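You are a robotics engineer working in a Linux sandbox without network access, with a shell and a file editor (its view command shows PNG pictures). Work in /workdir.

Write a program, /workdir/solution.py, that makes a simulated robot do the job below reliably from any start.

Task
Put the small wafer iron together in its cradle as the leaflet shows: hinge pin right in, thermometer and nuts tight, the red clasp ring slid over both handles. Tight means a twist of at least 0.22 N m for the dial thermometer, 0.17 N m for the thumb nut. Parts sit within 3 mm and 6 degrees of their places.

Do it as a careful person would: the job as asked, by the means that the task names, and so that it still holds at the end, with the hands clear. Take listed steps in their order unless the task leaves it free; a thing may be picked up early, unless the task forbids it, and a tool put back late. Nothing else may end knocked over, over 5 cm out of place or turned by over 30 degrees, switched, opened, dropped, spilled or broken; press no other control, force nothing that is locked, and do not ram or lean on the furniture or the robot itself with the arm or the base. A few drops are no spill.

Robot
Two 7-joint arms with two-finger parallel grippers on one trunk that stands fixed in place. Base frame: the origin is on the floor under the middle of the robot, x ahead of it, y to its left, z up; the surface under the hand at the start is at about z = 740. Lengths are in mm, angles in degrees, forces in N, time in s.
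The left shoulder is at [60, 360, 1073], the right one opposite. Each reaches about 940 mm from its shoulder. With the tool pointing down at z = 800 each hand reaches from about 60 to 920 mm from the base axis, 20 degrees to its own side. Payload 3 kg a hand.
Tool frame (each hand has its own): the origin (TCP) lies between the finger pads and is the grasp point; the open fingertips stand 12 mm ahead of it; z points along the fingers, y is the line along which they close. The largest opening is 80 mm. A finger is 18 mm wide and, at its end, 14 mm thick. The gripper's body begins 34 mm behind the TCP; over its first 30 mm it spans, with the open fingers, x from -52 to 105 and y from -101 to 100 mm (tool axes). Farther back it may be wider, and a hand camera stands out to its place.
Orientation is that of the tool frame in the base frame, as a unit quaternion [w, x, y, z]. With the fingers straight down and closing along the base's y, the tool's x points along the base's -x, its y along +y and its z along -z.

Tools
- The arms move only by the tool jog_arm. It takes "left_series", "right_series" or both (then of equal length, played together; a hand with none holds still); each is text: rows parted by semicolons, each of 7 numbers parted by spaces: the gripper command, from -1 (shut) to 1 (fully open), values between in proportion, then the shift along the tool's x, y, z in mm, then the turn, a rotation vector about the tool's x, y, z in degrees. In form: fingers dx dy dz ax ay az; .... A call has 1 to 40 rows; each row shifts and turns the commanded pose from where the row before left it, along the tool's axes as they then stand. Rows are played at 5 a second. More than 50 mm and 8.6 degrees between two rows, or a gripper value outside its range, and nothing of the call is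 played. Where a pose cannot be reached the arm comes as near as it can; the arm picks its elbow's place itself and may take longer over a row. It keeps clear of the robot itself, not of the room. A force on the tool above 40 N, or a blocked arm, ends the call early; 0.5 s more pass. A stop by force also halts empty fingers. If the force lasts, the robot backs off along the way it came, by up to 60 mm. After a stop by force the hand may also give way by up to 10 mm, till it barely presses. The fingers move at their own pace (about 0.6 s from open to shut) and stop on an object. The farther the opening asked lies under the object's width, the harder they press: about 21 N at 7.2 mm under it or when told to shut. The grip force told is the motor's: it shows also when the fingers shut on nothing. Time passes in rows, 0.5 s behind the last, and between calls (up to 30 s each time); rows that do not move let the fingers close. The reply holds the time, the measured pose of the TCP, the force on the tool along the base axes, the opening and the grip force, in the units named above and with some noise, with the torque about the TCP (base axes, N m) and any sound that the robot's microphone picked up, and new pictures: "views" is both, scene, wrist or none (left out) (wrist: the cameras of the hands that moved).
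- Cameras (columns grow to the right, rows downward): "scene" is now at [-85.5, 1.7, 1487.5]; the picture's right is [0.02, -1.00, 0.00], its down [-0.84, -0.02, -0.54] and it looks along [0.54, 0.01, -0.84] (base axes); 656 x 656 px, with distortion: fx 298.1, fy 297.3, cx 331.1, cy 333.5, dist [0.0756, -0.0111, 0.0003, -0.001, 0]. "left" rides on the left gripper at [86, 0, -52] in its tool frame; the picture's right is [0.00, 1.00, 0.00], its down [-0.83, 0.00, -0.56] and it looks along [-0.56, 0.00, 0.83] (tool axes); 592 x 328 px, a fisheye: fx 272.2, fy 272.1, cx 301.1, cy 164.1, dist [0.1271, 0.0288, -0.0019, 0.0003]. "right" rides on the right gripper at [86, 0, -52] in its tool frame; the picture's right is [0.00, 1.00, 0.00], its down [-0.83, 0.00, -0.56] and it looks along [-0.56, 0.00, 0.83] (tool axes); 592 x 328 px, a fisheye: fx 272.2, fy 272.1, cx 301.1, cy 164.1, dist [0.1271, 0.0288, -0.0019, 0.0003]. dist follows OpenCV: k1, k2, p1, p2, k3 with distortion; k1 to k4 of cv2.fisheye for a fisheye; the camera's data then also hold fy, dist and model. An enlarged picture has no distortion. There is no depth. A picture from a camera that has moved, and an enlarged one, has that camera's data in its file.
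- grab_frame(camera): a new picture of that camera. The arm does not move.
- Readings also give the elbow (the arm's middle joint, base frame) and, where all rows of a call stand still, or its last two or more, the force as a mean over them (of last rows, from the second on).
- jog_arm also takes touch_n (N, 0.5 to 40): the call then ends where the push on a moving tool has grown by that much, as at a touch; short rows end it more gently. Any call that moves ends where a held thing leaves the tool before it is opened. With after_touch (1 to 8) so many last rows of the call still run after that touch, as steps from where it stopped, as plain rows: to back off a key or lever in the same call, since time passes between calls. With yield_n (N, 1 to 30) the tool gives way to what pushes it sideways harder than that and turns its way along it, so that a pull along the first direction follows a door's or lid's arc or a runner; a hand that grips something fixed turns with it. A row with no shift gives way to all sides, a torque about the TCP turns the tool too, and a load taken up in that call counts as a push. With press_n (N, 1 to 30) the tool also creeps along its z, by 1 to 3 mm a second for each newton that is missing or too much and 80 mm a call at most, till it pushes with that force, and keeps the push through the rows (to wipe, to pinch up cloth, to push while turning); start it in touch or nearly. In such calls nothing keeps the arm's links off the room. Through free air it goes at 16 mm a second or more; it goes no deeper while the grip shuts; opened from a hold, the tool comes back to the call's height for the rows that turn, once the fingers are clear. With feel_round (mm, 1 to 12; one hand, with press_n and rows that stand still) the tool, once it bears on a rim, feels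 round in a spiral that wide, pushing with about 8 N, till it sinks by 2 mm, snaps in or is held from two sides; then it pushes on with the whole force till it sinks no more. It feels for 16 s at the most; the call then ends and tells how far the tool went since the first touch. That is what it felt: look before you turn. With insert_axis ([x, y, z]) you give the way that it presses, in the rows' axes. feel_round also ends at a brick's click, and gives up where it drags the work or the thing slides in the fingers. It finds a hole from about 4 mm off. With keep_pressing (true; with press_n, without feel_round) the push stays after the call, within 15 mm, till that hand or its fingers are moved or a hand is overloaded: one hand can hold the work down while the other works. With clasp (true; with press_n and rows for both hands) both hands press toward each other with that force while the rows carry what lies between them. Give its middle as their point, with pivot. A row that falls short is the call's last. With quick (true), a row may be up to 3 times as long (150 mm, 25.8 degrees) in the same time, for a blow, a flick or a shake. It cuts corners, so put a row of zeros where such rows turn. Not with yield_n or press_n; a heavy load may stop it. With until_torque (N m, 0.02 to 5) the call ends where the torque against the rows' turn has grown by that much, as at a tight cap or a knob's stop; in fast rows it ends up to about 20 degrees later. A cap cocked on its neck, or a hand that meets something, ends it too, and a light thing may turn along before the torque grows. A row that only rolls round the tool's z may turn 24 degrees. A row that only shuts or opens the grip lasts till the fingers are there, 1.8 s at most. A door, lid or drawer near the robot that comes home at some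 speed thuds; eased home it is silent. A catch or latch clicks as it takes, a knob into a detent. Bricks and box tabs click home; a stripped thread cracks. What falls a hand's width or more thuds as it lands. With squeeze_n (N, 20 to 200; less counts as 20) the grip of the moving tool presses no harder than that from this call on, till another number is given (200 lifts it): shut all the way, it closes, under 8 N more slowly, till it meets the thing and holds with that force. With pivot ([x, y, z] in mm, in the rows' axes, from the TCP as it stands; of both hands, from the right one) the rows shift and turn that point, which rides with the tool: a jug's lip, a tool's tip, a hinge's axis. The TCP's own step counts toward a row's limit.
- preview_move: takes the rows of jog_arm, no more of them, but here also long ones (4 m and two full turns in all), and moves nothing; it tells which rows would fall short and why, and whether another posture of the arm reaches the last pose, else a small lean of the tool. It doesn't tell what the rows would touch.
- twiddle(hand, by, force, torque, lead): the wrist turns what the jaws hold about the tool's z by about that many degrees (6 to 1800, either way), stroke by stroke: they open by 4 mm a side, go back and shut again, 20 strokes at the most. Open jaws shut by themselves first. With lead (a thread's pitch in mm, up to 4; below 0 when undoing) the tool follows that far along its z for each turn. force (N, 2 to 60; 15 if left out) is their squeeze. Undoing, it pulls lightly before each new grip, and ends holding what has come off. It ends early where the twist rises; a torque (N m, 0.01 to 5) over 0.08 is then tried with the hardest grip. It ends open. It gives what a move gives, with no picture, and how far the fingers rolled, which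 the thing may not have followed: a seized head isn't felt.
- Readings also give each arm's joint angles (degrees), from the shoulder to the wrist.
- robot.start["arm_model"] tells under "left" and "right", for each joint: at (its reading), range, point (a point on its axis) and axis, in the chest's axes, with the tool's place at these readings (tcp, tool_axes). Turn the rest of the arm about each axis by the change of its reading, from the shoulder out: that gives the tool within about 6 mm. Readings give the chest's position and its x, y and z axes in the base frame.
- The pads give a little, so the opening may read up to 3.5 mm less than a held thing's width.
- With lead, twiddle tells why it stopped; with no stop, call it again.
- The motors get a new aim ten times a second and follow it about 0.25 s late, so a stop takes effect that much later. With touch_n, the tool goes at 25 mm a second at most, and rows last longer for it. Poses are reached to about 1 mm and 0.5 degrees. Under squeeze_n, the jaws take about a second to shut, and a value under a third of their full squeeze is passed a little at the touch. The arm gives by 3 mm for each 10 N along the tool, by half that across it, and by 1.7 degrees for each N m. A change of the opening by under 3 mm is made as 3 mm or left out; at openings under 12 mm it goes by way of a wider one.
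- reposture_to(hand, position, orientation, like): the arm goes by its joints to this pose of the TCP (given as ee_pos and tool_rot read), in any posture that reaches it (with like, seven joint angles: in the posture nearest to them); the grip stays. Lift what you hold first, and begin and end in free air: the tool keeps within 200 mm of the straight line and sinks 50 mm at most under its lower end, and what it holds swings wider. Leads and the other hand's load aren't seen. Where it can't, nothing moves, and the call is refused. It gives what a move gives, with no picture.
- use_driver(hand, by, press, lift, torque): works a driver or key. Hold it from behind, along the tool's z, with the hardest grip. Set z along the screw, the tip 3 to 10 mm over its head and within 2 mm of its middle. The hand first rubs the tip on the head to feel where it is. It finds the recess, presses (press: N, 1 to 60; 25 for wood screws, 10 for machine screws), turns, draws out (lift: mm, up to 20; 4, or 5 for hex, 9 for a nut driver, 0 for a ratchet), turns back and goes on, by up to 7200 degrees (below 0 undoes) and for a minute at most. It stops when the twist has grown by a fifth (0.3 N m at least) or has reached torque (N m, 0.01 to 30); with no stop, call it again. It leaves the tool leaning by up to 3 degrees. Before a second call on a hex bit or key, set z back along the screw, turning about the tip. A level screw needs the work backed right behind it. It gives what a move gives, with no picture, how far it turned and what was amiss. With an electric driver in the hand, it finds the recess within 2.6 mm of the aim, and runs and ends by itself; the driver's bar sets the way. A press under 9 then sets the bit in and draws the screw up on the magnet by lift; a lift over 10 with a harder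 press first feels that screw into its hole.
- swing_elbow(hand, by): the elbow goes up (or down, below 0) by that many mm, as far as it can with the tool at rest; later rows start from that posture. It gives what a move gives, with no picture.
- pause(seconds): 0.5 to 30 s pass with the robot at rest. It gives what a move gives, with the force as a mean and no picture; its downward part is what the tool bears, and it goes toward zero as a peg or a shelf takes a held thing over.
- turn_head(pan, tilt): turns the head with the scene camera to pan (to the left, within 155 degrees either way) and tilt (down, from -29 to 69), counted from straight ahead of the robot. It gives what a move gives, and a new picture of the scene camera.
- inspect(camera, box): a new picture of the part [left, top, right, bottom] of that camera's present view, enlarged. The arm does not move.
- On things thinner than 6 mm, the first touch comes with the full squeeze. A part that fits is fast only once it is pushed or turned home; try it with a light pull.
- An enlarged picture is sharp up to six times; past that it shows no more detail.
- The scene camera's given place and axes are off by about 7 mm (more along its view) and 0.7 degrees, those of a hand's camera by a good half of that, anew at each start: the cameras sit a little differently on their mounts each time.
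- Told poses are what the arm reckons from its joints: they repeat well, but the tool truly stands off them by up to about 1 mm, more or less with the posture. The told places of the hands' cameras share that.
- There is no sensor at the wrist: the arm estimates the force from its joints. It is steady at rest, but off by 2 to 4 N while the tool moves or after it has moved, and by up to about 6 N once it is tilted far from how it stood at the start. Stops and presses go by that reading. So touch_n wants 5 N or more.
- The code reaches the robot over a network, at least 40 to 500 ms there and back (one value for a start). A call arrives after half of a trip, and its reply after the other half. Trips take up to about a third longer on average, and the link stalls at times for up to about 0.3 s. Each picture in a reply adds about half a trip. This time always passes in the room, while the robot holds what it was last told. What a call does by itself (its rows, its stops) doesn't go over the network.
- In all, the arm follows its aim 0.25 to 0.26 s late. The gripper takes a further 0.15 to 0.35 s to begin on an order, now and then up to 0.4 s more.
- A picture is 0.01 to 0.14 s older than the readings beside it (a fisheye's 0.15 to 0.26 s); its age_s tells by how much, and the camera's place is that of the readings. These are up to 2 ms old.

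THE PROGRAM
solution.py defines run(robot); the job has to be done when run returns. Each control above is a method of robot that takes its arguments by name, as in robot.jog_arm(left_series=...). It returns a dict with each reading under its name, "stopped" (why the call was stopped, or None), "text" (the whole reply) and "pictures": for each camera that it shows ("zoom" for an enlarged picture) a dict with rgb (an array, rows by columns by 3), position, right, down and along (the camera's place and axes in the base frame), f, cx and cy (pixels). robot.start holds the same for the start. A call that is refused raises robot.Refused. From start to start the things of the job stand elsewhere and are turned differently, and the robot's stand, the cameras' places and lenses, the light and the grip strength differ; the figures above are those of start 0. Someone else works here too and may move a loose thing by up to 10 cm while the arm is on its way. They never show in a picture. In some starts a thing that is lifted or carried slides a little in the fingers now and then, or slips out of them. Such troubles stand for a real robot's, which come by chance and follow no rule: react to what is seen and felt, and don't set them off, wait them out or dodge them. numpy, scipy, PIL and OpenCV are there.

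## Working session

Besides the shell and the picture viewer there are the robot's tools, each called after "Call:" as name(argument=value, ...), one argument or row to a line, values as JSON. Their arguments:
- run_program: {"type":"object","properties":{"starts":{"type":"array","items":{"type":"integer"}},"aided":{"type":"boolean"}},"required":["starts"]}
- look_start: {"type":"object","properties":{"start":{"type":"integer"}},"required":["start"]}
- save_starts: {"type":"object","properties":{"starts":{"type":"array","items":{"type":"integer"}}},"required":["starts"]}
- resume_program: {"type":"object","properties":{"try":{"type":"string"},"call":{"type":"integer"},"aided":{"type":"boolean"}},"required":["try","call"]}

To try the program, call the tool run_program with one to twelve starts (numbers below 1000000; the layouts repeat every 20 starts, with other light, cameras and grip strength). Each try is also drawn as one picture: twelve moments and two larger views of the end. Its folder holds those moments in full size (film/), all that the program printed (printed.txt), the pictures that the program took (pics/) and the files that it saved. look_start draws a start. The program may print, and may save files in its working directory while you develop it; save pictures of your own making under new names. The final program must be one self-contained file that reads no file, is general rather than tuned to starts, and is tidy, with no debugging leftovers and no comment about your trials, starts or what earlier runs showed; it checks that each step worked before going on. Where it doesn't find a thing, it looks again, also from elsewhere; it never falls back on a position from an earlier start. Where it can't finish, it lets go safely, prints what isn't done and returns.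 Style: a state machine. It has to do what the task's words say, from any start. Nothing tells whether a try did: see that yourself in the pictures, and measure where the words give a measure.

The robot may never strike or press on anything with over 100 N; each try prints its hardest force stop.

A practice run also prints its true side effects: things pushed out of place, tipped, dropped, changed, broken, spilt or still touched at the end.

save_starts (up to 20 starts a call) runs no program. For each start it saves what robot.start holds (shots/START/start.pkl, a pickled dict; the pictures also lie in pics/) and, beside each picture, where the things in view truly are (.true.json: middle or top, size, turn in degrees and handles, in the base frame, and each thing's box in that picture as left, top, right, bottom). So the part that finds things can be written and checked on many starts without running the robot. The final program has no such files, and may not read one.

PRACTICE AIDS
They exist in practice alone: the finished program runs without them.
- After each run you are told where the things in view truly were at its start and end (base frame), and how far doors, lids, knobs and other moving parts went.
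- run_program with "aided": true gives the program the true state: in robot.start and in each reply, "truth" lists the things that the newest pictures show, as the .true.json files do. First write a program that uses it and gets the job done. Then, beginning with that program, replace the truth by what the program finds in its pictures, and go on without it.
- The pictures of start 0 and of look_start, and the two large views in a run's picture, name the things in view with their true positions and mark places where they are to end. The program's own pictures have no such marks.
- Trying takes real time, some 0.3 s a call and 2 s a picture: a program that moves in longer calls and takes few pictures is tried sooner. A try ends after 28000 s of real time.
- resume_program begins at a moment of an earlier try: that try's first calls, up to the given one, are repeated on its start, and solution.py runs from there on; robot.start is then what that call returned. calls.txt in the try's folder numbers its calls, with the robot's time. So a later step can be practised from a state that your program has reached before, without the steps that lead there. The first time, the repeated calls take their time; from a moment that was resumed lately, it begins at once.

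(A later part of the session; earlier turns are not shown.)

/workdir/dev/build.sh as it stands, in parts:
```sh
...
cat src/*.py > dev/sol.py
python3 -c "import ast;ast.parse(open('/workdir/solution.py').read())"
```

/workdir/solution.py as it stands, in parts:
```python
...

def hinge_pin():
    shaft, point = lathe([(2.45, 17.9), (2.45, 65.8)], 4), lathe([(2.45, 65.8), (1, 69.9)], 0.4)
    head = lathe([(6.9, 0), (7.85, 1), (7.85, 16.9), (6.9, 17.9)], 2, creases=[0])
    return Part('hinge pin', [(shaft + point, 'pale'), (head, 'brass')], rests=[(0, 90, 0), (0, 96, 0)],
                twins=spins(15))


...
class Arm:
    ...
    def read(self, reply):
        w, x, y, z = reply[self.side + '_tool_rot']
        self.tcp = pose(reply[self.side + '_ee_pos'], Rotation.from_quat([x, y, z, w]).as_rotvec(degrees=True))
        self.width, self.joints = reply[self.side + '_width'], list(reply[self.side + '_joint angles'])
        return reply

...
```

Call:
run_program(
  starts=[140,141,143,144,148,150,152,153,155,156,157,159],
)

```text
start 140: the program ran to its end; ended at 1253 s after 499 calls; force stops 0; side effects: none; picture: runs/056_start140/film.png
truly, at the start (base frame, mm): upper baking plate middle [404.0, 263.0, 766.0], turned 86.0 degrees; hinge pin middle [424.0, -180.0, 756.0], turned -90.0 degrees; heat cover middle [663.0, 319.0, 751.0], turned -4.0 degrees; handle grip middle [588.0, -387.0, 747.0], turned 124.0 degrees; clasp ring middle [447.0, -456.0, 754.0], turned 149.0 degrees; heat spacer middle [364.0, -48.0, 745.0], turned -113.0 degrees; heat spacer middle [477.0, -66.0, 745.0], turned -14.0 degrees; dial thermometer middle [643.0, -254.0, 752.0], turned 140.0 degrees; thumb nut middle [457.0, -250.0, 754.0], turned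 -90.0 degrees; thumb nut middle [414.0, -399.0, 746.0], turned 157.0 degrees; iron parts board middle [427.0, -245.0, 746.0], turned -90.0 degrees; small iron lower half middle [592.0, -5.0, 779.0], turned -90.0 degrees; leaflet middle [823.0, -14.0, 873.0], turned -95.0 degrees; pan support middle [582.0, 577.0, 775.0], turned -90.0 degrees; pan support middle [542.0, 577.0, 775.0], turned -90.0 degrees; pan support middle [622.0, 577.0, 775.0], turned -90.0 degrees
truly, at the end (base frame, mm): upper baking plate middle [591.0, -5.0, 801.0], turned -90.0 degrees; hinge pin middle [586.0, 171.0, 784.0], turned -90.0 degrees; heat cover middle [591.0, 77.0, 799.0], turned -38.0 degrees; handle grip middle [591.0, -98.0, 805.0], turned 91.0 degrees; clasp ring middle [591.0, -165.0, 778.0], turned -90.0 degrees; heat spacer middle [590.0, -128.0, 793.0], turned -98.0 degrees; heat spacer middle [590.0, -67.0, 793.0], turned 16.0 degrees; dial thermometer middle [591.0, 77.0, 822.0], turned 153.0 degrees; thumb nut middle [591.0, -128.0, 818.0], turned -87.0 degrees; thumb nut middle [591.0, -68.0, 818.0], turned 172.0 degrees; gas knob middle [371.0, 635.0, 768.0], turned -90.0 degrees; knob rest middle [377.0, 635.0, 746.0], turned -90.0 degrees; take-home box left lid wing middle [399.0, -717.0, 741.0], turned to 0.0 degrees (shut 90.0, open 0.0); burner cup middle [467.0, 605.0, 766.0], turned -90.0 degrees; take-home box left back ear middle [389.0, -824.0, 741.0], turned to 0.0 degrees (shut 90.0, open 0.0); burner cap middle [412.0, 535.0, 748.0], turned -90.0 degrees
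truly, parts that move: take-home box left lid wing turns from 90 (shut) to 0 (open) degrees: 0 at the start, 0 to 0 on the way, 0 at the end; take-home box left back ear turns from 90 (shut) to 0 (open) degrees: 0 at the start, 0 to 0 on the way, 0 at the end; take-home box lid turns from 90 (shut) to 0 (open) degrees: 0 at the start, 0 to 0 on the way, 0 at the end; take-home box lid flap turns from 90 (shut) to 0 (open) degrees: 0 at the start, 0 to 0 on the way, 0 at the end; take-home box right lid wing turns from 90 (shut) to 0 (open) degrees: 0 at the start, 0 to 0 on the way, 0 at the end
carry: the part has slipped out of its hold
carry: the part has slipped out of its hold
carry: the part has slipped out of its hold
The wafer iron is put together.

start 141: the program ran to its end; ended at 1309 s after 458 calls; force stops 0; side effects: none; picture: runs/056_start141/film.png
truly, at the start (base frame, mm): upper baking plate middle [407.0, 176.0, 766.0], turned 98.0 degrees; hinge pin middle [411.0, -259.0, 756.0], turned -85.0 degrees; heat cover middle [610.0, 190.0, 751.0], turned -96.0 degrees; handle grip middle [602.0, -399.0, 747.0], turned 96.0 degrees; clasp ring middle [450.0, -501.0, 754.0], turned 122.0 degrees; heat spacer middle [677.0, -170.0, 745.0], turned -20.0 degrees; heat spacer middle [426.0, -107.0, 745.0], turned 28.0 degrees; dial thermometer middle [754.0, -280.0, 752.0], turned -158.0 degrees; thumb nut middle [450.0, -326.0, 754.0], turned -85.0 degrees; thumb nut middle [487.0, -408.0, 754.0], turned -44.0 degrees; small iron lower half middle [592.0, -105.0, 779.0], turned -90.0 degrees; iron parts board middle [420.0, -324.0, 746.0], turned -85.0 degrees
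truly, at the end (base frame, mm): upper baking plate middle [592.0, -105.0, 801.0], turned -90.0 degrees; hinge pin middle [587.0, 70.0, 784.0], turned -91.0 degrees; heat cover middle [593.0, -23.0, 799.0], turned -113.0 degrees; handle grip middle [591.0, -199.0, 805.0], turned 90.0 degrees; clasp ring middle [591.0, -267.0, 778.0], turned -91.0 degrees; heat spacer middle [591.0, -169.0, 793.0], turned 39.0 degrees; heat spacer middle [591.0, -228.0, 793.0], turned 13.0 degrees; dial thermometer middle [593.0, -23.0, 822.0], turned -150.0 degrees; thumb nut middle [592.0, -168.0, 818.0], turned -77.0 degrees; thumb nut middle [591.0, -228.0, 818.0], turned -40.0 degrees; gas knob middle [371.0, 535.0, 768.0], turned -90.0 degrees; take-home box left lid wing middle [399.0, -817.0, 741.0], turned to 0.0 degrees (shut 90.0, open 0.0); knob rest middle [377.0, 535.0, 746.0], turned -90.0 degrees; take-home box lid flap middle [502.0, -722.0, 741.0], turned to 0.0 degrees (shut 90.0, open 0.0); burner cup middle [467.0, 505.0, 766.0], turned -90.0 degrees; take-home box lid middle [502.0, -820.0, 741.0], turned to 0.0 degrees (shut 90.0, open 0.0)
truly, parts that move: take-home box left lid wing turns from 90 (shut) to 0 (open) degrees: 0 at the start, 0 to 0 on the way, 0 at the end; take-home box lid flap turns from 90 (shut) to 0 (open) degrees: 0 at the start, 0 to 0 on the way, 0 at the end; take-home box lid turns from 90 (shut) to 0 (open) degrees: 0 at the start, 0 to 0 on the way, 0 at the end; take-home box left back ear turns from 90 (shut) to 0 (open) degrees: 0 at the start, 0 to 0 on the way, 0 at the end
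grasp: the part has slipped out of its hold
The wafer iron is put together.

start 143: the program ran to its end; ended at 1150 s after 473 calls; force stops 0; side effects: none; picture: runs/056_start143/film.png
truly, at the start (base frame, mm): upper baking plate middle [415.0, 167.0, 766.0], turned -88.0 degrees; hinge pin middle [424.0, -180.0, 756.0], turned -90.0 degrees; heat cover middle [616.0, 278.0, 751.0], turned -52.0 degrees; handle grip middle [631.0, -347.0, 747.0], turned 11.0 degrees; clasp ring middle [329.0, -262.0, 754.0], turned -164.0 degrees; heat spacer middle [373.0, -141.0, 753.0], turned -100.0 degrees; heat spacer middle [405.0, -435.0, 745.0], turned 57.0 degrees; dial thermometer middle [555.0, -271.0, 752.0], turned 15.0 degrees; thumb nut middle [441.0, -288.0, 754.0], turned 32.0 degrees; thumb nut middle [426.0, -357.0, 751.0], turned -176.0 degrees; iron parts board middle [427.0, -245.0, 746.0], turned -90.0 degrees; small iron lower half middle [592.0, -5.0, 779.0], turned -90.0 degrees; leaflet middle [847.0, -61.0, 873.0], turned -96.0 degrees
truly, at the end (base frame, mm): upper baking plate middle [592.0, -5.0, 801.0], turned -90.0 degrees; hinge pin middle [586.0, 171.0, 784.0], turned -91.0 degrees; heat cover middle [592.0, 76.0, 799.0], turned -68.0 degrees; handle grip middle [592.0, -98.0, 805.0], turned 91.0 degrees; clasp ring middle [592.0, -165.0, 778.0], turned -90.0 degrees; heat spacer middle [591.0, -68.0, 793.0], turned -84.0 degrees; heat spacer middle [592.0, -128.0, 793.0], turned 101.0 degrees; dial thermometer middle [591.0, 77.0, 822.0], turned 10.0 degrees; thumb nut middle [592.0, -68.0, 818.0], turned -150.0 degrees; thumb nut middle [592.0, -128.0, 818.0], turned 154.0 degrees; gas knob middle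 [371.0, 635.0, 768.0], turned -90.0 degrees; knob rest middle [377.0, 635.0, 746.0], turned -90.0 degrees; take-home box left lid wing middle [399.0, -717.0, 741.0], turned to 0.0 degrees (shut 90.0, open 0.0); burner cup middle [467.0, 605.0, 766.0], turned -90.0 degrees; take-home box left back ear middle [389.0, -824.0, 741.0], turned to 0.0 degrees (shut 90.0, open 0.0); burner cap middle [412.0, 535.0, 748.0], turned -90.0 degrees
truly, parts that move: take-home box left lid wing turns from 90 (shut) to 0 (open) degrees: 0 at the start, 0 to 0 on the way, 0 at the end; take-home box left back ear turns from 90 (shut) to 0 (open) degrees: 0 at the start, 0 to 0 on the way, 0 at the end; take-home box lid turns from 90 (shut) to 0 (open) degrees: 0 at the start, 0 to 0 on the way, 0 at the end; take-home box lid flap turns from 90 (shut) to 0 (open) degrees: 0 at the start, 0 to 0 on the way, 0 at the end; take-home box back wall turns from 90 (shut) to 0 (open) degrees: -0 at the start, -0 to -0 on the way, -0 at the end
grasp: the right arm did not get through: there is no free way
grasp: the right arm did not get through: there is no free way
The wafer iron is put together.

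start 144: the program ran to its end; ended at 1202 s after 472 calls; force stops 0; side effects: none; picture: runs/056_start144/film.png
truly, at the start (base frame, mm): upper baking plate middle [342.0, 265.0, 766.0], turned -80.0 degrees; hinge pin middle [374.0, -130.0, 756.0], turned -90.0 degrees; heat cover middle [556.0, 345.0, 751.0], turned 155.0 degrees; handle grip middle [333.0, 2.0, 747.0], turned 92.0 degrees; clasp ring middle [294.0, -386.0, 754.0], turned -2.0 degrees; heat spacer middle [435.0, -3.0, 745.0], turned 83.0 degrees; heat spacer middle [471.0, -186.0, 745.0], turned -83.0 degrees; dial thermometer middle [535.0, -192.0, 752.0], turned -38.0 degrees; thumb nut middle [381.0, -168.0, 754.0], turned 37.0 degrees; thumb nut middle [436.0, -252.0, 754.0], turned 4.0 degrees; small iron lower half middle [542.0, 45.0, 779.0], turned -90.0 degrees; leaflet middle [795.0, 141.0, 873.0], turned -81.0 degrees; iron parts board middle [377.0, -195.0, 746.0], turned -90.0 degrees
truly, at the end (base frame, mm): upper baking plate middle [542.0, 45.0, 801.0], turned -90.0 degrees; hinge pin middle [536.0, 221.0, 784.0], turned -91.0 degrees; heat cover middle [541.0, 126.0, 799.0], turned 126.0 degrees; handle grip middle [541.0, -48.0, 805.0], turned 90.0 degrees; clasp ring middle [541.0, -116.0, 778.0], turned -90.0 degrees; heat spacer middle [541.0, -18.0, 793.0], turned 128.0 degrees; heat spacer middle [541.0, -79.0, 793.0], turned 7.0 degrees; dial thermometer middle [541.0, 127.0, 822.0], turned -58.0 degrees; thumb nut middle [542.0, -18.0, 818.0], turned 27.0 degrees; thumb nut middle [542.0, -78.0, 818.0], turned 8.0 degrees; gas knob middle [321.0, 685.0, 768.0], turned -90.0 degrees; burner cup middle [417.0, 655.0, 766.0], turned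 -90.0 degrees; knob rest middle [327.0, 685.0, 746.0], turned -90.0 degrees; take-home box left lid wing middle [349.0, -667.0, 741.0], turned to 0.0 degrees (shut 90.0, open 0.0); take-home box left back ear middle [339.0, -774.0, 741.0], turned to 0.0 degrees (shut 90.0, open 0.0); burner cap middle [362.0, 585.0, 748.0], turned -90.0 degrees
truly, parts that move: take-home box left lid wing turns from 90 (shut) to 0 (open) degrees: 0 at the start, 0 to 0 on the way, 0 at the end; take-home box left back ear turns from 90 (shut) to 0 (open) degrees: 0 at the start, 0 to 0 on the way, 0 at the end; take-home box lid turns from 90 (shut) to 0 (open) degrees: 0 at the start, 0 to 0 on the way, 0 at the end; take-home box back wall turns from 90 (shut) to 0 (open) degrees: -0 at the start, -0 to -0 on the way, -0 at the end; take-home box left side turns from 90 (shut) to 0 (open) degrees: 0 at the start, 0 to 0 on the way, 0 at the end; take-home box lid flap turns from 90 (shut) to 0 (open) degrees: 0 at the start, 0 to 0 on the way, 0 at the end
measure: the right arm did not get through: there is no free way
grasp: the thumb nut has been moved
The wafer iron is put together.

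start 148: the program ran to its end; ended at 1295 s after 464 calls; force stops 0; side effects: none; picture: runs/056_start148/film.png
truly, at the start (base frame, mm): upper baking plate middle [350.0, 230.0, 766.0], turned -87.0 degrees; hinge pin middle [360.0, -44.0, 756.0], turned -92.0 degrees; heat cover middle [579.0, 509.0, 751.0], turned -90.0 degrees; handle grip middle [562.0, -69.0, 747.0], turned -14.0 degrees; clasp ring middle [385.0, -332.0, 754.0], turned -178.0 degrees; heat spacer middle [477.0, 29.0, 745.0], turned -25.0 degrees; heat spacer middle [467.0, -135.0, 745.0], turned -115.0 degrees; dial thermometer middle [486.0, -240.0, 752.0], turned 91.0 degrees; thumb nut middle [368.0, -172.0, 754.0], turned 86.0 degrees; thumb nut middle [476.0, -327.0, 746.0], turned -106.0 degrees; small iron lower half middle [542.0, 95.0, 779.0], turned -90.0 degrees; leaflet middle [747.0, 140.0, 873.0], turned -93.0 degrees; iron parts board middle [362.0, -109.0, 746.0], turned -92.0 degrees
truly, at the end (base frame, mm): upper baking plate middle [541.0, 95.0, 801.0], turned -90.0 degrees; hinge pin middle [536.0, 271.0, 784.0], turned -91.0 degrees; heat cover middle [541.0, 176.0, 799.0], turned -119.0 degrees; handle grip middle [541.0, 2.0, 805.0], turned -90.0 degrees; clasp ring middle [541.0, -65.0, 778.0], turned -90.0 degrees; heat spacer middle [541.0, 31.0, 793.0], turned 67.0 degrees; heat spacer middle [541.0, -28.0, 793.0], turned -55.0 degrees; dial thermometer middle [541.0, 177.0, 822.0], turned 112.0 degrees; thumb nut middle [542.0, -28.0, 818.0], turned 87.0 degrees; thumb nut middle [541.0, 32.0, 818.0], turned -86.0 degrees; gas knob middle [321.0, 735.0, 768.0], turned -90.0 degrees; burner cup middle [417.0, 705.0, 766.0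], turned -90.0 degrees; knob rest middle [327.0, 735.0, 746.0], turned -90.0 degrees; take-home box left back ear middle [339.0, -724.0, 741.0], turned to 0.0 degrees (shut 90.0, open 0.0); burner cap middle [362.0, 635.0, 748.0], turned -90.0 degrees; take-home box left lid wing middle [349.0, -617.0, 741.0], turned to 0.0 degrees (shut 90.0, open 0.0)
truly, parts that move: take-home box left lid wing turns from 90 (shut) to 0 (open) degrees: 0 at the start, 0 to 0 on the way, 0 at the end; take-home box left back ear turns from 90 (shut) to 0 (open) degrees: 0 at the start, 0 to 0 on the way, 0 at the end; take-home box left side turns from 90 (shut) to 0 (open) degrees: 0 at the start, 0 to 0 on the way, 0 at the end; take-home box back wall turns from 90 (shut) to 0 (open) degrees: -0 at the start, -0 to -0 on the way, -0 at the end; take-home box lid turns from 90 (shut) to 0 (open) degrees: 0 at the start, 0 to 0 on the way, 0 at the end; take-home box lid flap turns from 90 (shut) to 0 (open) degrees: 0 at the start, 0 to 0 on the way, 0 at the end; take-home box right lid wing turns from 90 (shut) to 0 (open) degrees: 0 at the start, 0 to 0 on the way, 0 at the end
grasp: the thumb nut has been moved
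The wafer iron is put together.

start 150: the program ran to its end; ended at 1156 s after 416 calls; force stops 0; side effects: none; picture: runs/056_start150/film.png
truly, at the start (base frame, mm): upper baking plate middle [519.0, 160.0, 766.0], turned -90.0 degrees; hinge pin middle [497.0, -168.0, 756.0], turned -85.0 degrees; heat cover middle [731.0, 300.0, 751.0], turned -75.0 degrees; handle grip middle [667.0, -369.0, 747.0], turned 163.0 degrees; clasp ring middle [410.0, -306.0, 747.0], turned 172.0 degrees; heat spacer middle [518.0, -92.0, 745.0], turned -112.0 degrees; heat spacer middle [572.0, -295.0, 753.0], turned 163.0 degrees; dial thermometer middle [638.0, -270.0, 752.0], turned -115.0 degrees; thumb nut middle [518.0, -274.0, 754.0], turned 62.0 degrees; thumb nut middle [532.0, -325.0, 754.0], turned -100.0 degrees; iron parts board middle [506.0, -233.0, 746.0], turned -85.0 degrees; small iron lower half middle [692.0, -5.0, 779.0], turned -90.0 degrees
truly, at the end (base frame, mm): upper baking plate middle [692.0, -5.0, 801.0], turned -90.0 degrees; hinge pin middle [686.0, 171.0, 784.0], turned -92.0 degrees; heat cover middle [693.0, 77.0, 799.0], turned -105.0 degrees; handle grip middle [691.0, -98.0, 805.0], turned -90.0 degrees; clasp ring middle [691.0, -166.0, 778.0], turned -91.0 degrees; heat spacer middle [692.0, -68.0, 793.0], turned -102.0 degrees; heat spacer middle [692.0, -128.0, 793.0], turned 178.0 degrees; dial thermometer middle [693.0, 77.0, 822.0], turned -126.0 degrees; thumb nut middle [692.0, -128.0, 818.0], turned 46.0 degrees; thumb nut middle [692.0, -68.0, 818.0], turned -86.0 degrees; gas knob middle [471.0, 635.0, 768.0], turned -90.0 degrees; knob rest middle [477.0, 635.0, 746.0], turned -90.0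 degrees; take-home box left lid wing middle [499.0, -717.0, 741.0], turned to 0.0 degrees (shut 90.0, open 0.0); take-home box left back ear middle [489.0, -824.0, 741.0], turned to 0.0 degrees (shut 90.0, open 0.0); burner cup middle [567.0, 605.0, 766.0], turned -90.0 degrees; burner cap middle [512.0, 535.0, 748.0], turned -90.0 degrees
truly, parts that move: take-home box left lid wing turns from 90 (shut) to 0 (open) degrees: 0 at the start, 0 to 0 on the way, 0 at the end; take-home box left back ear turns from 90 (shut) to 0 (open) degrees: 0 at the start, 0 to 0 on the way, 0 at the end; take-home box left side turns from 90 (shut) to 0 (open) degrees: 0 at the start, 0 to 0 on the way, 0 at the end; take-home box lid turns from 90 (shut) to 0 (open) degrees: 0 at the start, 0 to 0 on the way, 0 at the end; take-home box lid flap turns from 90 (shut) to 0 (open) degrees: 0 at the start, 0 to 0 on the way, 0 at the end; take-home box right lid wing turns from 90 (shut) to 0 (open) degrees: 0 at the start, 0 to 0 on the way, 0 at the end
The wafer iron is put together.

start 152: the program ran to its end; ended at 1288 s after 440 calls; force stops 0; side effects: none; picture: runs/056_start152/film.png
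truly, at the start (base frame, mm): upper baking plate middle [334.0, 28.0, 766.0], turned -102.0 degrees; hinge pin middle [357.0, -294.0, 756.0], turned -87.0 degrees; heat cover middle [688.0, 202.0, 751.0], turned 178.0 degrees; handle grip middle [531.0, -472.0, 747.0], turned 57.0 degrees; clasp ring middle [296.0, -549.0, 754.0], turned 128.0 degrees; heat spacer middle [411.0, -495.0, 745.0], turned 103.0 degrees; heat spacer middle [477.0, -142.0, 745.0], turned 65.0 degrees; dial thermometer middle [525.0, -345.0, 752.0], turned -134.0 degrees; thumb nut middle [367.0, -392.0, 754.0], turned -2.0 degrees; thumb nut middle [379.0, -554.0, 746.0], turned -120.0 degrees; iron parts board middle [363.0, -358.0, 746.0], turned -87.0 degrees; small iron lower half middle [542.0, -105.0, 779.0], turned -90.0 degrees; leaflet middle [761.0, -144.0, 873.0], turned -87.0 degrees
truly, at the end (base frame, mm): upper baking plate middle [542.0, -105.0, 801.0], turned -90.0 degrees; hinge pin middle [537.0, 71.0, 784.0], turned -92.0 degrees; heat cover middle [542.0, -24.0, 799.0], turned 148.0 degrees; handle grip middle [541.0, -198.0, 805.0], turned 90.0 degrees; clasp ring middle [541.0, -266.0, 778.0], turned -90.0 degrees; heat spacer middle [541.0, -228.0, 793.0], turned 103.0 degrees; heat spacer middle [541.0, -169.0, 793.0], turned 62.0 degrees; dial thermometer middle [542.0, -23.0, 822.0], turned -116.0 degrees; thumb nut middle [541.0, -228.0, 818.0], turned -5.0 degrees; thumb nut middle [542.0, -168.0, 818.0], turned -87.0 degrees; gas knob middle [321.0, 535.0, 768.0], turned -90.0 degrees; take-home box left lid wing middle [349.0, -817.0, 741.0], turned to 0.0 degrees (shut 90.0, open 0.0); take-home box lid flap middle [452.0, -722.0, 741.0], turned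 to 0.0 degrees (shut 90.0, open 0.0); knob rest middle [327.0, 535.0, 746.0], turned -90.0 degrees; burner cup middle [417.0, 505.0, 766.0], turned -90.0 degrees; take-home box lid middle [452.0, -820.0, 741.0], turned to 0.0 degrees (shut 90.0, open 0.0)
truly, parts that move: take-home box left lid wing turns from 90 (shut) to 0 (open) degrees: 0 at the start, 0 to 0 on the way, 0 at the end; take-home box lid flap turns from 90 (shut) to 0 (open) degrees: 0 at the start, 0 to 0 on the way, 0 at the end; take-home box lid turns from 90 (shut) to 0 (open) degrees: 0 at the start, 0 to 0 on the way, 0 at the end; take-home box left back ear turns from 90 (shut) to 0 (open) degrees: 0 at the start, 0 to 0 on the way, 0 at the end; take-home box right lid wing turns from 90 (shut) to 0 (open) degrees: 0 at the start, 0 to 0 on the way, 0 at the end
The wafer iron is put together.

start 153: the program ran to its end; ended at 1305 s after 458 calls; force stops 0; side effects: none; picture: runs/056_start153/film.png
truly, at the start (base frame, mm): upper baking plate middle [531.0, 185.0, 766.0], turned -90.0 degrees; hinge pin middle [526.0, -121.0, 756.0], turned -89.0 degrees; heat cover middle [734.0, 421.0, 751.0], turned 17.0 degrees; handle grip middle [777.0, -293.0, 747.0], turned -179.0 degrees; clasp ring middle [593.0, -422.0, 754.0], turned -3.0 degrees; heat spacer middle [457.0, -33.0, 745.0], turned 78.0 degrees; heat spacer middle [484.0, -359.0, 745.0], turned 63.0 degrees; dial thermometer middle [755.0, -225.0, 752.0], turned 159.0 degrees; thumb nut middle [546.0, -197.0, 754.0], turned -134.0 degrees; thumb nut middle [577.0, -248.0, 754.0], turned -89.0 degrees; small iron lower half middle [692.0, 45.0, 779.0], turned -90.0 degrees; iron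 parts board middle [529.0, -186.0, 746.0], turned -89.0 degrees; take-home box lid flap middle [602.0, -572.0, 741.0], turned to 0.0 degrees (shut 90.0, open 0.0); leaflet middle [925.0, -22.0, 873.0], turned -96.0 degrees
truly, at the end (base frame, mm): upper baking plate middle [692.0, 45.0, 801.0], turned -90.0 degrees; hinge pin middle [686.0, 221.0, 784.0], turned -91.0 degrees; heat cover middle [692.0, 127.0, 799.0], turned 2.0 degrees; handle grip middle [692.0, -48.0, 805.0], turned -90.0 degrees; clasp ring middle [691.0, -115.0, 778.0], turned 90.0 degrees; heat spacer middle [692.0, -78.0, 793.0], turned 64.0 degrees; heat spacer middle [692.0, -18.0, 793.0], turned 92.0 degrees; dial thermometer middle [691.0, 127.0, 822.0], turned 169.0 degrees; thumb nut middle [692.0, -78.0, 818.0], turned -133.0 degrees; thumb nut middle [692.0, -18.0, 818.0], turned -88.0 degrees; gas knob middle [471.0, 685.0, 768.0], turned -90.0 degrees; knob rest middle [477.0, 685.0, 746.0], turned -90.0 degrees; take-home box left lid wing middle [499.0, -667.0, 741.0], turned to 0.0 degrees (shut 90.0, open 0.0); take-home box left back ear middle [489.0, -774.0, 741.0], turned to 0.0 degrees (shut 90.0, open 0.0); burner cap middle [512.0, 585.0, 748.0], turned -90.0 degrees; burner cup middle [567.0, 655.0, 766.0], turned -90.0 degrees
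truly, parts that move: take-home box lid flap turns from 90 (shut) to 0 (open) degrees: 0 at the start, 0 to 0 on the way, 0 at the end; take-home box left lid wing turns from 90 (shut) to 0 (open) degrees: 0 at the start, 0 to 0 on the way, 0 at the end; take-home box left back ear turns from 90 (shut) to 0 (open) degrees: 0 at the start, 0 to 0 on the way, 0 at the end; take-home box left side turns from 90 (shut) to 0 (open) degrees: 0 at the start, 0 to 0 on the way, 0 at the end; take-home box lid turns from 90 (shut) to 0 (open) degrees: 0 at the start, 0 to 0 on the way, 0 at the end; take-home box right lid wing turns from 90 (shut) to 0 (open) degrees: 0 at the start, 0 to 0 on the way, 0 at the end
grasp: the thermometer has been moved
The wafer iron is put together.

start 155: the program ran to its end; ended at 1204 s after 413 calls; force stops 0; side effects: none; picture: runs/056_start155/film.png
truly, at the start (base frame, mm): upper baking plate middle [417.0, 190.0, 766.0], turned -105.0 degrees; hinge pin middle [462.0, -186.0, 756.0], turned -88.0 degrees; heat cover middle [699.0, 252.0, 751.0], turned -68.0 degrees; handle grip middle [609.0, -381.0, 747.0], turned -97.0 degrees; clasp ring middle [414.0, -432.0, 754.0], turned 19.0 degrees; heat spacer middle [798.0, -386.0, 745.0], turned 1.0 degrees; heat spacer middle [536.0, -274.0, 753.0], turned 158.0 degrees; dial thermometer middle [712.0, -331.0, 752.0], turned 79.0 degrees; thumb nut middle [497.0, -254.0, 754.0], turned -88.0 degrees; thumb nut middle [525.0, -362.0, 750.0], turned 158.0 degrees; small iron lower half middle [642.0, -55.0, 779.0], turned -90.0 degrees; iron parts board middle [467.0, -251.0, 746.0], turned -88.0 degrees; burner cap middle [462.0, 485.0, 748.0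], turned -90.0 degrees; pan support middle [592.0, 527.0, 775.0], turned -90.0 degrees; leaflet middle [875.0, -74.0, 873.0], turned -93.0 degrees; pan support middle [632.0, 527.0, 775.0], turned -90.0 degrees
truly, at the end (base frame, mm): upper baking plate middle [643.0, -57.0, 801.0], turned -90.0 degrees; hinge pin middle [638.0, 119.0, 784.0], turned -93.0 degrees; heat cover middle [643.0, 25.0, 799.0], turned -84.0 degrees; handle grip middle [642.0, -150.0, 805.0], turned -90.0 degrees; clasp ring middle [643.0, -217.0, 778.0], turned 90.0 degrees; heat spacer middle [642.0, -119.0, 793.0], turned 16.0 degrees; heat spacer middle [642.0, -179.0, 793.0], turned -156.0 degrees; dial thermometer middle [643.0, 25.0, 822.0], turned 94.0 degrees; thumb nut middle [642.0, -120.0, 818.0], turned -105.0 degrees; thumb nut middle [642.0, -180.0, 818.0], turned 106.0 degrees; gas knob middle [421.0, 585.0, 768.0], turned -90.0 degrees; take-home box left lid wing middle [449.0, -767.0, 741.0], turned to 0.0 degrees (shut 90.0, open 0.0); knob rest middle [427.0, 585.0, 746.0], turned -90.0 degrees; take-home box left back ear middle [439.0, -874.0, 741.0], turned to 0.0 degrees (shut 90.0, open 0.0); burner cup middle [517.0, 555.0, 766.0], turned -90.0 degrees; take-home box lid flap middle [552.0, -672.0, 741.0], turned to 0.0 degrees (shut 90.0, open 0.0)
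truly, parts that move: take-home box left lid wing turns from 90 (shut) to 0 (open) degrees: 0 at the start, 0 to 0 on the way, 0 at the end; take-home box left back ear turns from 90 (shut) to 0 (open) degrees: 0 at the start, 0 to 0 on the way, 0 at the end; take-home box lid flap turns from 90 (shut) to 0 (open) degrees: 0 at the start, 0 to 0 on the way, 0 at the end; take-home box lid turns from 90 (shut) to 0 (open) degrees: 0 at the start, 0 to 0 on the way, 0 at the end
The wafer iron is put together.

start 156: the program ran to its end; ended at 1236 s after 489 calls; force stops 0; side effects: none; picture: runs/056_start156/film.png
truly, at the start (base frame, mm): upper baking plate middle [483.0, 225.0, 766.0], turned 79.0 degrees; hinge pin middle [524.0, -230.0, 756.0], turned -90.0 degrees; heat cover middle [687.0, 310.0, 751.0], turned 94.0 degrees; handle grip middle [531.0, -135.0, 747.0], turned 14.0 degrees; clasp ring middle [422.0, -380.0, 754.0], turned -71.0 degrees; heat spacer middle [564.0, -72.0, 745.0], turned 132.0 degrees; heat spacer middle [671.0, -388.0, 745.0], turned -150.0 degrees; dial thermometer middle [754.0, -353.0, 752.0], turned -31.0 degrees; thumb nut middle [557.0, -300.0, 754.0], turned -90.0 degrees; thumb nut middle [645.0, -343.0, 746.0], turned 86.0 degrees; iron parts board middle [527.0, -295.0, 746.0], turned -90.0 degrees; small iron lower half middle [692.0, -55.0, 779.0], turned -90.0 degrees; burner cap middle [512.0, 485.0, 748.0], turned -90.0 degrees
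truly, at the end (base frame, mm): upper baking plate middle [692.0, -55.0, 801.0], turned -90.0 degrees; hinge pin middle [686.0, 121.0, 784.0], turned -91.0 degrees; heat cover middle [692.0, 27.0, 799.0], turned 75.0 degrees; handle grip middle [691.0, -148.0, 805.0], turned 89.0 degrees; clasp ring middle [691.0, -216.0, 778.0], turned -91.0 degrees; heat spacer middle [692.0, -118.0, 793.0], turned 110.0 degrees; heat spacer middle [691.0, -178.0, 793.0], turned -135.0 degrees; dial thermometer middle [692.0, 27.0, 822.0], turned -23.0 degrees; thumb nut middle [692.0, -118.0, 818.0], turned -90.0 degrees; thumb nut middle [692.0, -178.0, 818.0], turned 91.0 degrees; gas knob middle [471.0, 585.0, 768.0], turned -90.0 degrees; knob rest middle [477.0, 585.0, 746.0], turned -90.0 degrees; take-home box left lid wing middle [499.0, -767.0, 741.0], turned to 0.0 degrees (shut 90.0, open 0.0); take-home box left back ear middle [489.0, -874.0, 741.0], turned to 0.0 degrees (shut 90.0, open 0.0); burner cup middle [567.0, 555.0, 766.0], turned -90.0 degrees; burner cap middle [512.0, 485.0, 748.0], turned -90.0 degrees
truly, parts that move: take-home box left lid wing turns from 90 (shut) to 0 (open) degrees: 0 at the start, 0 to 0 on the way, 0 at the end; take-home box left back ear turns from 90 (shut) to 0 (open) degrees: 0 at the start, 0 to 0 on the way, 0 at the end; take-home box lid flap turns from 90 (shut) to 0 (open) degrees: 0 at the start, 0 to 0 on the way, 0 at the end; take-home box lid turns from 90 (shut) to 0 (open) degrees: 0 at the start, 0 to 0 on the way, 0 at the end
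push: the hinge pin stuck 50 mm short
carry: the part has slipped out of its hold
grasp: the spacer has been moved
The wafer iron is put together.

start 157: the program ran to its end; ended at 1182 s after 437 calls; force stops 0; side effects: none; picture: runs/056_start157/film.png
truly, at the start (base frame, mm): upper baking plate middle [415.0, 173.0, 766.0], turned -88.0 degrees; hinge pin middle [424.0, -123.0, 756.0], turned -95.0 degrees; heat cover middle [690.0, 332.0, 751.0], turned 6.0 degrees; handle grip middle [570.0, -257.0, 747.0], turned -87.0 degrees; clasp ring middle [363.0, -391.0, 754.0], turned -40.0 degrees; heat spacer middle [427.0, -91.0, 753.0], turned -2.0 degrees; heat spacer middle [470.0, -45.0, 745.0], turned -160.0 degrees; dial thermometer middle [660.0, -230.0, 752.0], turned 63.0 degrees; thumb nut middle [472.0, -201.0, 754.0], turned -68.0 degrees; thumb nut middle [469.0, -334.0, 746.0], turned -123.0 degrees; iron parts board middle [421.0, -188.0, 746.0], turned -95.0 degrees; small iron lower half middle [592.0, 45.0, 779.0], turned -90.0 degrees; leaflet middle [824.0, -34.0, 873.0], turned -91.0 degrees; take-home box lid flap middle [502.0, -572.0, 741.0], turned to 0.0 degrees (shut 90.0, open 0.0)
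truly, at the end (base frame, mm): upper baking plate middle [592.0, 45.0, 801.0], turned -90.0 degrees; hinge pin middle [587.0, 221.0, 784.0], turned 88.0 degrees; heat cover middle [593.0, 127.0, 799.0], turned -24.0 degrees; handle grip middle [591.0, -48.0, 805.0], turned -90.0 degrees; clasp ring middle [590.0, -116.0, 778.0], turned 89.0 degrees; heat spacer middle [591.0, -18.0, 793.0], turned 14.0 degrees; heat spacer middle [591.0, -78.0, 793.0], turned -159.0 degrees; dial thermometer middle [592.0, 127.0, 822.0], turned 70.0 degrees; thumb nut middle [591.0, -78.0, 818.0], turned -67.0 degrees; thumb nut middle [592.0, -18.0, 818.0], turned -106.0 degrees; gas knob middle [371.0, 685.0, 768.0], turned -90.0 degrees; knob rest middle [377.0, 685.0, 746.0], turned -90.0 degrees; take-home box left lid wing middle [399.0, -667.0, 741.0], turned to 0.0 degrees (shut 90.0, open 0.0); burner cup middle [467.0, 655.0, 766.0], turned -90.0 degrees; take-home box left back ear middle [389.0, -774.0, 741.0], turned to 0.0 degrees (shut 90.0, open 0.0); burner cap middle [412.0, 585.0, 748.0], turned -90.0 degrees
truly, parts that move: take-home box lid flap turns from 90 (shut) to 0 (open) degrees: 0 at the start, 0 to 0 on the way, 0 at the end; take-home box left lid wing turns from 90 (shut) to 0 (open) degrees: 0 at the start, 0 to 0 on the way, 0 at the end; take-home box left back ear turns from 90 (shut) to 0 (open) degrees: 0 at the start, 0 to 0 on the way, 0 at the end; take-home box left side turns from 90 (shut) to 0 (open) degrees: 0 at the start, 0 to 0 on the way, 0 at the end; take-home box lid turns from 90 (shut) to 0 (open) degrees: 0 at the start, 0 to 0 on the way, 0 at the end; take-home box back wall turns from 90 (shut) to 0 (open) degrees: -0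 at the start, -0 to -0 on the way, -0 at the end
grasp: the hinge pin has been moved
The wafer iron is put together.

start 159: the program ran to its end; ended at 1145 s after 415 calls; force stops 0; side effects: none; picture: runs/056_start159/film.png
truly, at the start (base frame, mm): upper baking plate middle [378.0, 13.0, 766.0], turned -88.0 degrees; hinge pin middle [412.0, -278.0, 756.0], turned -93.0 degrees; heat cover middle [573.0, 210.0, 751.0], turned -54.0 degrees; handle grip middle [681.0, -463.0, 747.0], turned 90.0 degrees; clasp ring middle [413.0, -443.0, 762.0], turned 88.0 degrees; heat spacer middle [548.0, -271.0, 745.0], turned -45.0 degrees; heat spacer middle [476.0, -357.0, 753.0], turned 163.0 degrees; dial thermometer middle [599.0, -377.0, 752.0], turned -70.0 degrees; thumb nut middle [434.0, -370.0, 754.0], turned 23.0 degrees; thumb nut middle [454.0, -505.0, 746.0], turned 168.0 degrees; small iron lower half middle [592.0, -105.0, 779.0], turned -90.0 degrees; iron parts board middle [412.0, -343.0, 746.0], turned -93.0 degrees; take-home box lid flap middle [502.0, -722.0, 741.0], turned to 0.0 degrees (shut 90.0, open 0.0); leaflet middle [821.0, -78.0, 873.0], turned -78.0 degrees
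truly, at the end (base frame, mm): upper baking plate middle [593.0, -107.0, 801.0], turned -91.0 degrees; hinge pin middle [589.0, 69.0, 784.0], turned -93.0 degrees; heat cover middle [594.0, -25.0, 799.0], turned -71.0 degrees; handle grip middle [591.0, -200.0, 805.0], turned 89.0 degrees; clasp ring middle [590.0, -267.0, 778.0], turned 89.0 degrees; heat spacer middle [592.0, -169.0, 793.0], turned -16.0 degrees; heat spacer middle [591.0, -229.0, 793.0], turned 178.0 degrees; dial thermometer middle [594.0, -25.0, 822.0], turned -63.0 degrees; thumb nut middle [591.0, -230.0, 818.0], turned 22.0 degrees; thumb nut middle [592.0, -170.0, 818.0], turned -175.0 degrees; gas knob middle [371.0, 535.0, 768.0], turned -90.0 degrees; take-home box left lid wing middle [399.0, -817.0, 741.0], turned to 0.0 degrees (shut 90.0, open 0.0); knob rest middle [377.0, 535.0, 746.0], turned -90.0 degrees; take-home box lid flap middle [502.0, -722.0, 741.0], turned to 0.0 degrees (shut 90.0, open 0.0); burner cup middle [467.0, 505.0, 766.0], turned -90.0 degrees; take-home box lid middle [502.0, -820.0, 741.0], turned to 0.0 degrees (shut 90.0, open 0.0)
truly, parts that move: take-home box lid flap turns from 90 (shut) to 0 (open) degrees: 0 at the start, 0 to 0 on the way, 0 at the end; take-home box left lid wing turns from 90 (shut) to 0 (open) degrees: 0 at the start, 0 to 0 on the way, 0 at the end; take-home box lid turns from 90 (shut) to 0 (open) degrees: 0 at the start, 0 to 0 on the way, 0 at the end; take-home box left back ear turns from 90 (shut) to 0 (open) degrees: 0 at the start, 0 to 0 on the way, 0 at the end; take-home box back wall turns from 90 (shut) to 0 (open) degrees: -0 at the start, -0 to -0 on the way, -0 at the end; take-home box right lid wing turns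 from 90 (shut) to 0 (open) degrees: 0 at the start, 0 to 0 on the way, 0 at the end
The wafer iron is put together.
```

View /workdir/runs/056_start157/film.png

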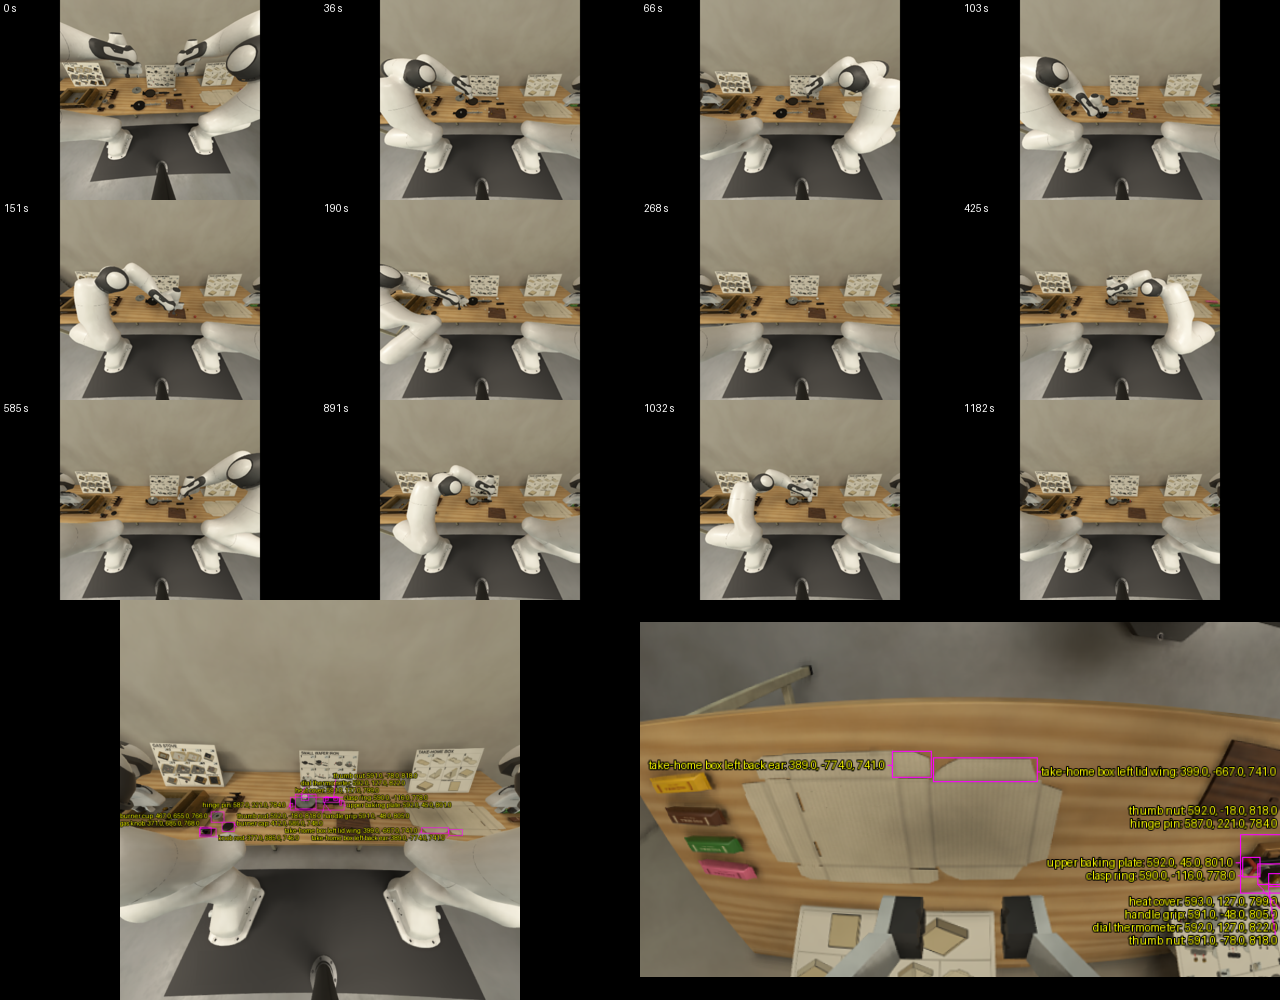

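```bash
cd /workdir; cp solution.py dev/solution_v7.py; cp -r src dev/src_v7; ls runs/056_start157 runs/056_start157/film; for s in 140 141 143 144 148 150 152 153 155 156 157 159; do echo "== $s: $(grep -ci thud runs/056_start$s/calls.txt) thud lines"; done; grep -n -i "twiddle" runs/056_start157/calls.txt | cut -c1-400
```

```text
runs/056_start157:
calls.txt
film
film.png
pics
printed.txt
solution.py

runs/056_start157/film:
00_0s.png
01_36s.png
02_66s.png
03_103s.png
04_151s.png
05_190s.png
06_268s.png
07_425s.png
08_585s.png
09_891s.png
10_1032s.png
11_1182s.png
== 140: 0 thud lines
== 141: 0 thud lines
== 143: 0 thud lines
== 144: 0 thud lines
== 148: 0 thud lines
== 150: 0 thud lines
== 152: 0 thud lines
== 153: 0 thud lines
== 155: 0 thud lines
== 156: 0 thud lines
== 157: 0 thud lines
== 159: 0 thud lines
178:178 380.0 s twiddle
179:179 425.4 s twiddle
319:319 732.5 s twiddle
320:320 800.8 s twiddle
321:321 822.3 s twiddle
367:367 962.5 s twiddle
368:368 1032.2 s twiddle
369:369 1052.1 s twiddle
```

```bash
cd /workdir; cat dev/pv.py; ls runs/056_start157/pics | grep png | tr '\n' ' ' | cut -c1-2500; echo; sed -n 85,135p runs/056_start157/calls.txt | tr '\n' ';'; grep -n "PIN" solution.py
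```

```text
# pv.py TRY from to [cols] [size]: sheet of a clean run's pictures
import sys,os,re,cv2,numpy as np
t,a,b=sys.argv[1],int(sys.argv[2]),int(sys.argv[3]); c=int(sys.argv[4]) if len(sys.argv)>4 else 5; s=int(sys.argv[5]) if len(sys.argv)>5 else 256
d=f'/workdir/runs/{t}/pics/'; tiles=[]
for f in sorted(os.listdir(d)):
    if f.endswith('.png') and a<=int(f.split('_')[0])<=b:
        im=cv2.imread(d+f); im=(255*(im/255.)**0.7).astype(np.uint8); im=cv2.resize(im,(s,s),interpolation=cv2.INTER_AREA)
        cv2.putText(im,f[:3],(3,14),0,0.5,(0,0,0),3); cv2.putText(im,f[:3],(3,14),0,0.5,(255,255,255),1); tiles.append(im)
tiles+=[np.zeros_like(tiles[0])]*(-len(tiles)%c)
cv2.imwrite(sys.argv[6] if len(sys.argv)>6 else '/tmp/m.png',np.vstack([np.hstack(tiles[i:i+c]) for i in range(0,len(tiles),c)]))
000_left.png 000_right.png 000_scene.png 004_scene.png 005_zoom.png 006_zoom.png 010_zoom.png 013_zoom.png 017_zoom.png 021_zoom.png 024_zoom.png 031_zoom.png 034_zoom.png 038_zoom.png 041_zoom.png 045_zoom.png 049_zoom.png 051_zoom.png 052_zoom.png 053_zoom.png 058_zoom.png 061_zoom.png 065_zoom.png 069_zoom.png 078_zoom.png 079_zoom.png 088_zoom.png 092_zoom.png 095_zoom.png 099_zoom.png 102_zoom.png 110_zoom.png 113_zoom.png 117_zoom.png 120_zoom.png 124_zoom.png 132_zoom.png 133_zoom.png 142_zoom.png 145_zoom.png 149_zoom.png 152_zoom.png 155_zoom.png 163_zoom.png 164_zoom.png 172_zoom.png 183_zoom.png 186_zoom.png 189_zoom.png 193_zoom.png 201_zoom.png 202_zoom.png 217_zoom.png 224_zoom.png 228_zoom.png 235_zoom.png 238_zoom.png 241_zoom.png 245_zoom.png 248_zoom.png 255_zoom.png 256_zoom.png 258_zoom.png 264_zoom.png 267_zoom.png 270_zoom.png 273_zoom.png 277_zoom.png 284_zoom.png 285_zoom.png 297_zoom.png 302_zoom.png 305_zoom.png 309_zoom.png 312_zoom.png 319_zoom.png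 320_zoom.png 332_zoom.png 335_zoom.png 338_zoom.png 341_zoom.png 344_zoom.png 352_zoom.png 353_zoom.png 369_zoom.png 376_zoom.png 380_zoom.png 387_zoom.png 390_zoom.png 393_zoom.png 396_zoom.png 399_zoom.png 407_zoom.png 408_zoom.png 421_zoom.png 424_zoom.png 427_zoom.png 434_zoom.png 440_zoom.png 446_zoom.png 449_zoom.png 452_zoom.png 455_zoom.png 458_zoom.png 465_zoom.png 466_zoom.png 477_zoom.png 484_zoom.png 

85 148.9 s jog_arm;86 150.8 s jog_arm;87 151.1 s preview_move;88 153.0 s jog_arm;89 153.2 s inspect;90 156.0 s preview_move;91 157.7 s jog_arm;92 158.0 s inspect;93 160.2 s preview_move;94 162.6 s jog_arm;95 162.8 s inspect;96 163.2 s preview_move;97 166.6 s jog_arm;98 166.8 s inspect;99 167.9 s preview_move;100 170.0 s jog_arm;101 170.2 s inspect;102 171.8 s jog_arm;103 175.2 s jog_arm;104 176.5 s jog_arm;105 178.7 s jog_arm;106 179.1 s preview_move;107 184.8 s jog_arm;108 185.1 s inspect;109 186.2 s inspect;110 189.7 s jog_arm;111 190.8 s jog_arm;112 199.6 s jog_arm;113 201.2 s jog_arm;114 202.9 s jog_arm;115 204.8 s jog_arm;116 205.1 s inspect;117 206.5 s preview_move;118 208.9 s jog_arm;119 209.2 s inspect;120 210.5 s preview_move;121 212.9 s jog_arm;122 213.1 s inspect;123 213.6 s preview_move;124 217.0 s jog_arm;125 217.2 s inspect;126 218.2 s preview_move;127 222.1 s jog_arm;128 222.3 s inspect;129 223.9 s jog_arm;130 227.3 s jog_arm;131 228.8 s jog_arm;132 231.0 s jog_arm;133 231.4 s preview_move;134 235.6 s jog_arm;135 235.8 s inspect;392:LOWER, PLATE, PIN, COVER, DIAL = lower_half(), upper_plate(), hinge_pin(), heat_cover(), thermometer()
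968:    PIN: holds(15.5, (0, 0, 5.5), [5.5, 3.5, 1.5], (0, -15, 15, 30, 45), [(SLANT, 0, -SLANT)]),
1014:            Step(PIN, LOWER, frame(HINGE - (0, 41, 0), UP, (0, 1, 0)), 60, entry=(0, 1, 0), push=14),
1206:        for part in (BOARD, PLATE, COVER, GRIP, PIN, DIAL, RING, NUT, SPACER):
1265:PIN_IN_LUG = 44     # so far short of its seat, the first lug guides the pin
1283:        if part is not PIN and angle_between(up, T[2, :3]) < 4:
1698:            if arrived or step.part is PIN and (short > PIN_IN_LUG or force > step.push):
```

```bash
cd /workdir; python3 dev/pv.py 056_start157 88 155 4 320 /tmp/p157.png; python3 - <<'E'
import re
s=open('/workdir/solution.py').read()
i=s.index('def hinge_pin'); print(s[i:i+700])
E
```

```text
def hinge_pin():
    shaft, point = lathe([(2.45, 17.9), (2.45, 65.8)], 4), lathe([(2.45, 65.8), (1, 69.9)], 0.4)
    head = lathe([(6.9, 0), (7.85, 1), (7.85, 16.9), (6.9, 17.9)], 2, creases=[0])
    return Part('hinge pin', [(shaft + point, 'pale'), (head, 'brass')], rests=[(0, 90, 0), (0, 96, 0)],
                twins=spins(15))


def heat_cover():
    sheet, hub = lathe([(68.2, 2.5), (68.2, 4)], 5), lathe([(16.2, 8.4), (16.2, 20.8)], 2.5)
    mouth = lathe([(16.2, 8.4), (16.2, 22.4)], 2.5, creases=[1]).bare() + rim(11.45, 22.4, count=32)
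    return Part('heat cover', [(sheet, 'pale'), (hub, 'pale')], sheet + hub.unseen() + mouth,
                hull=[circle(16, 0, 24), circle(33, 4, 16
```

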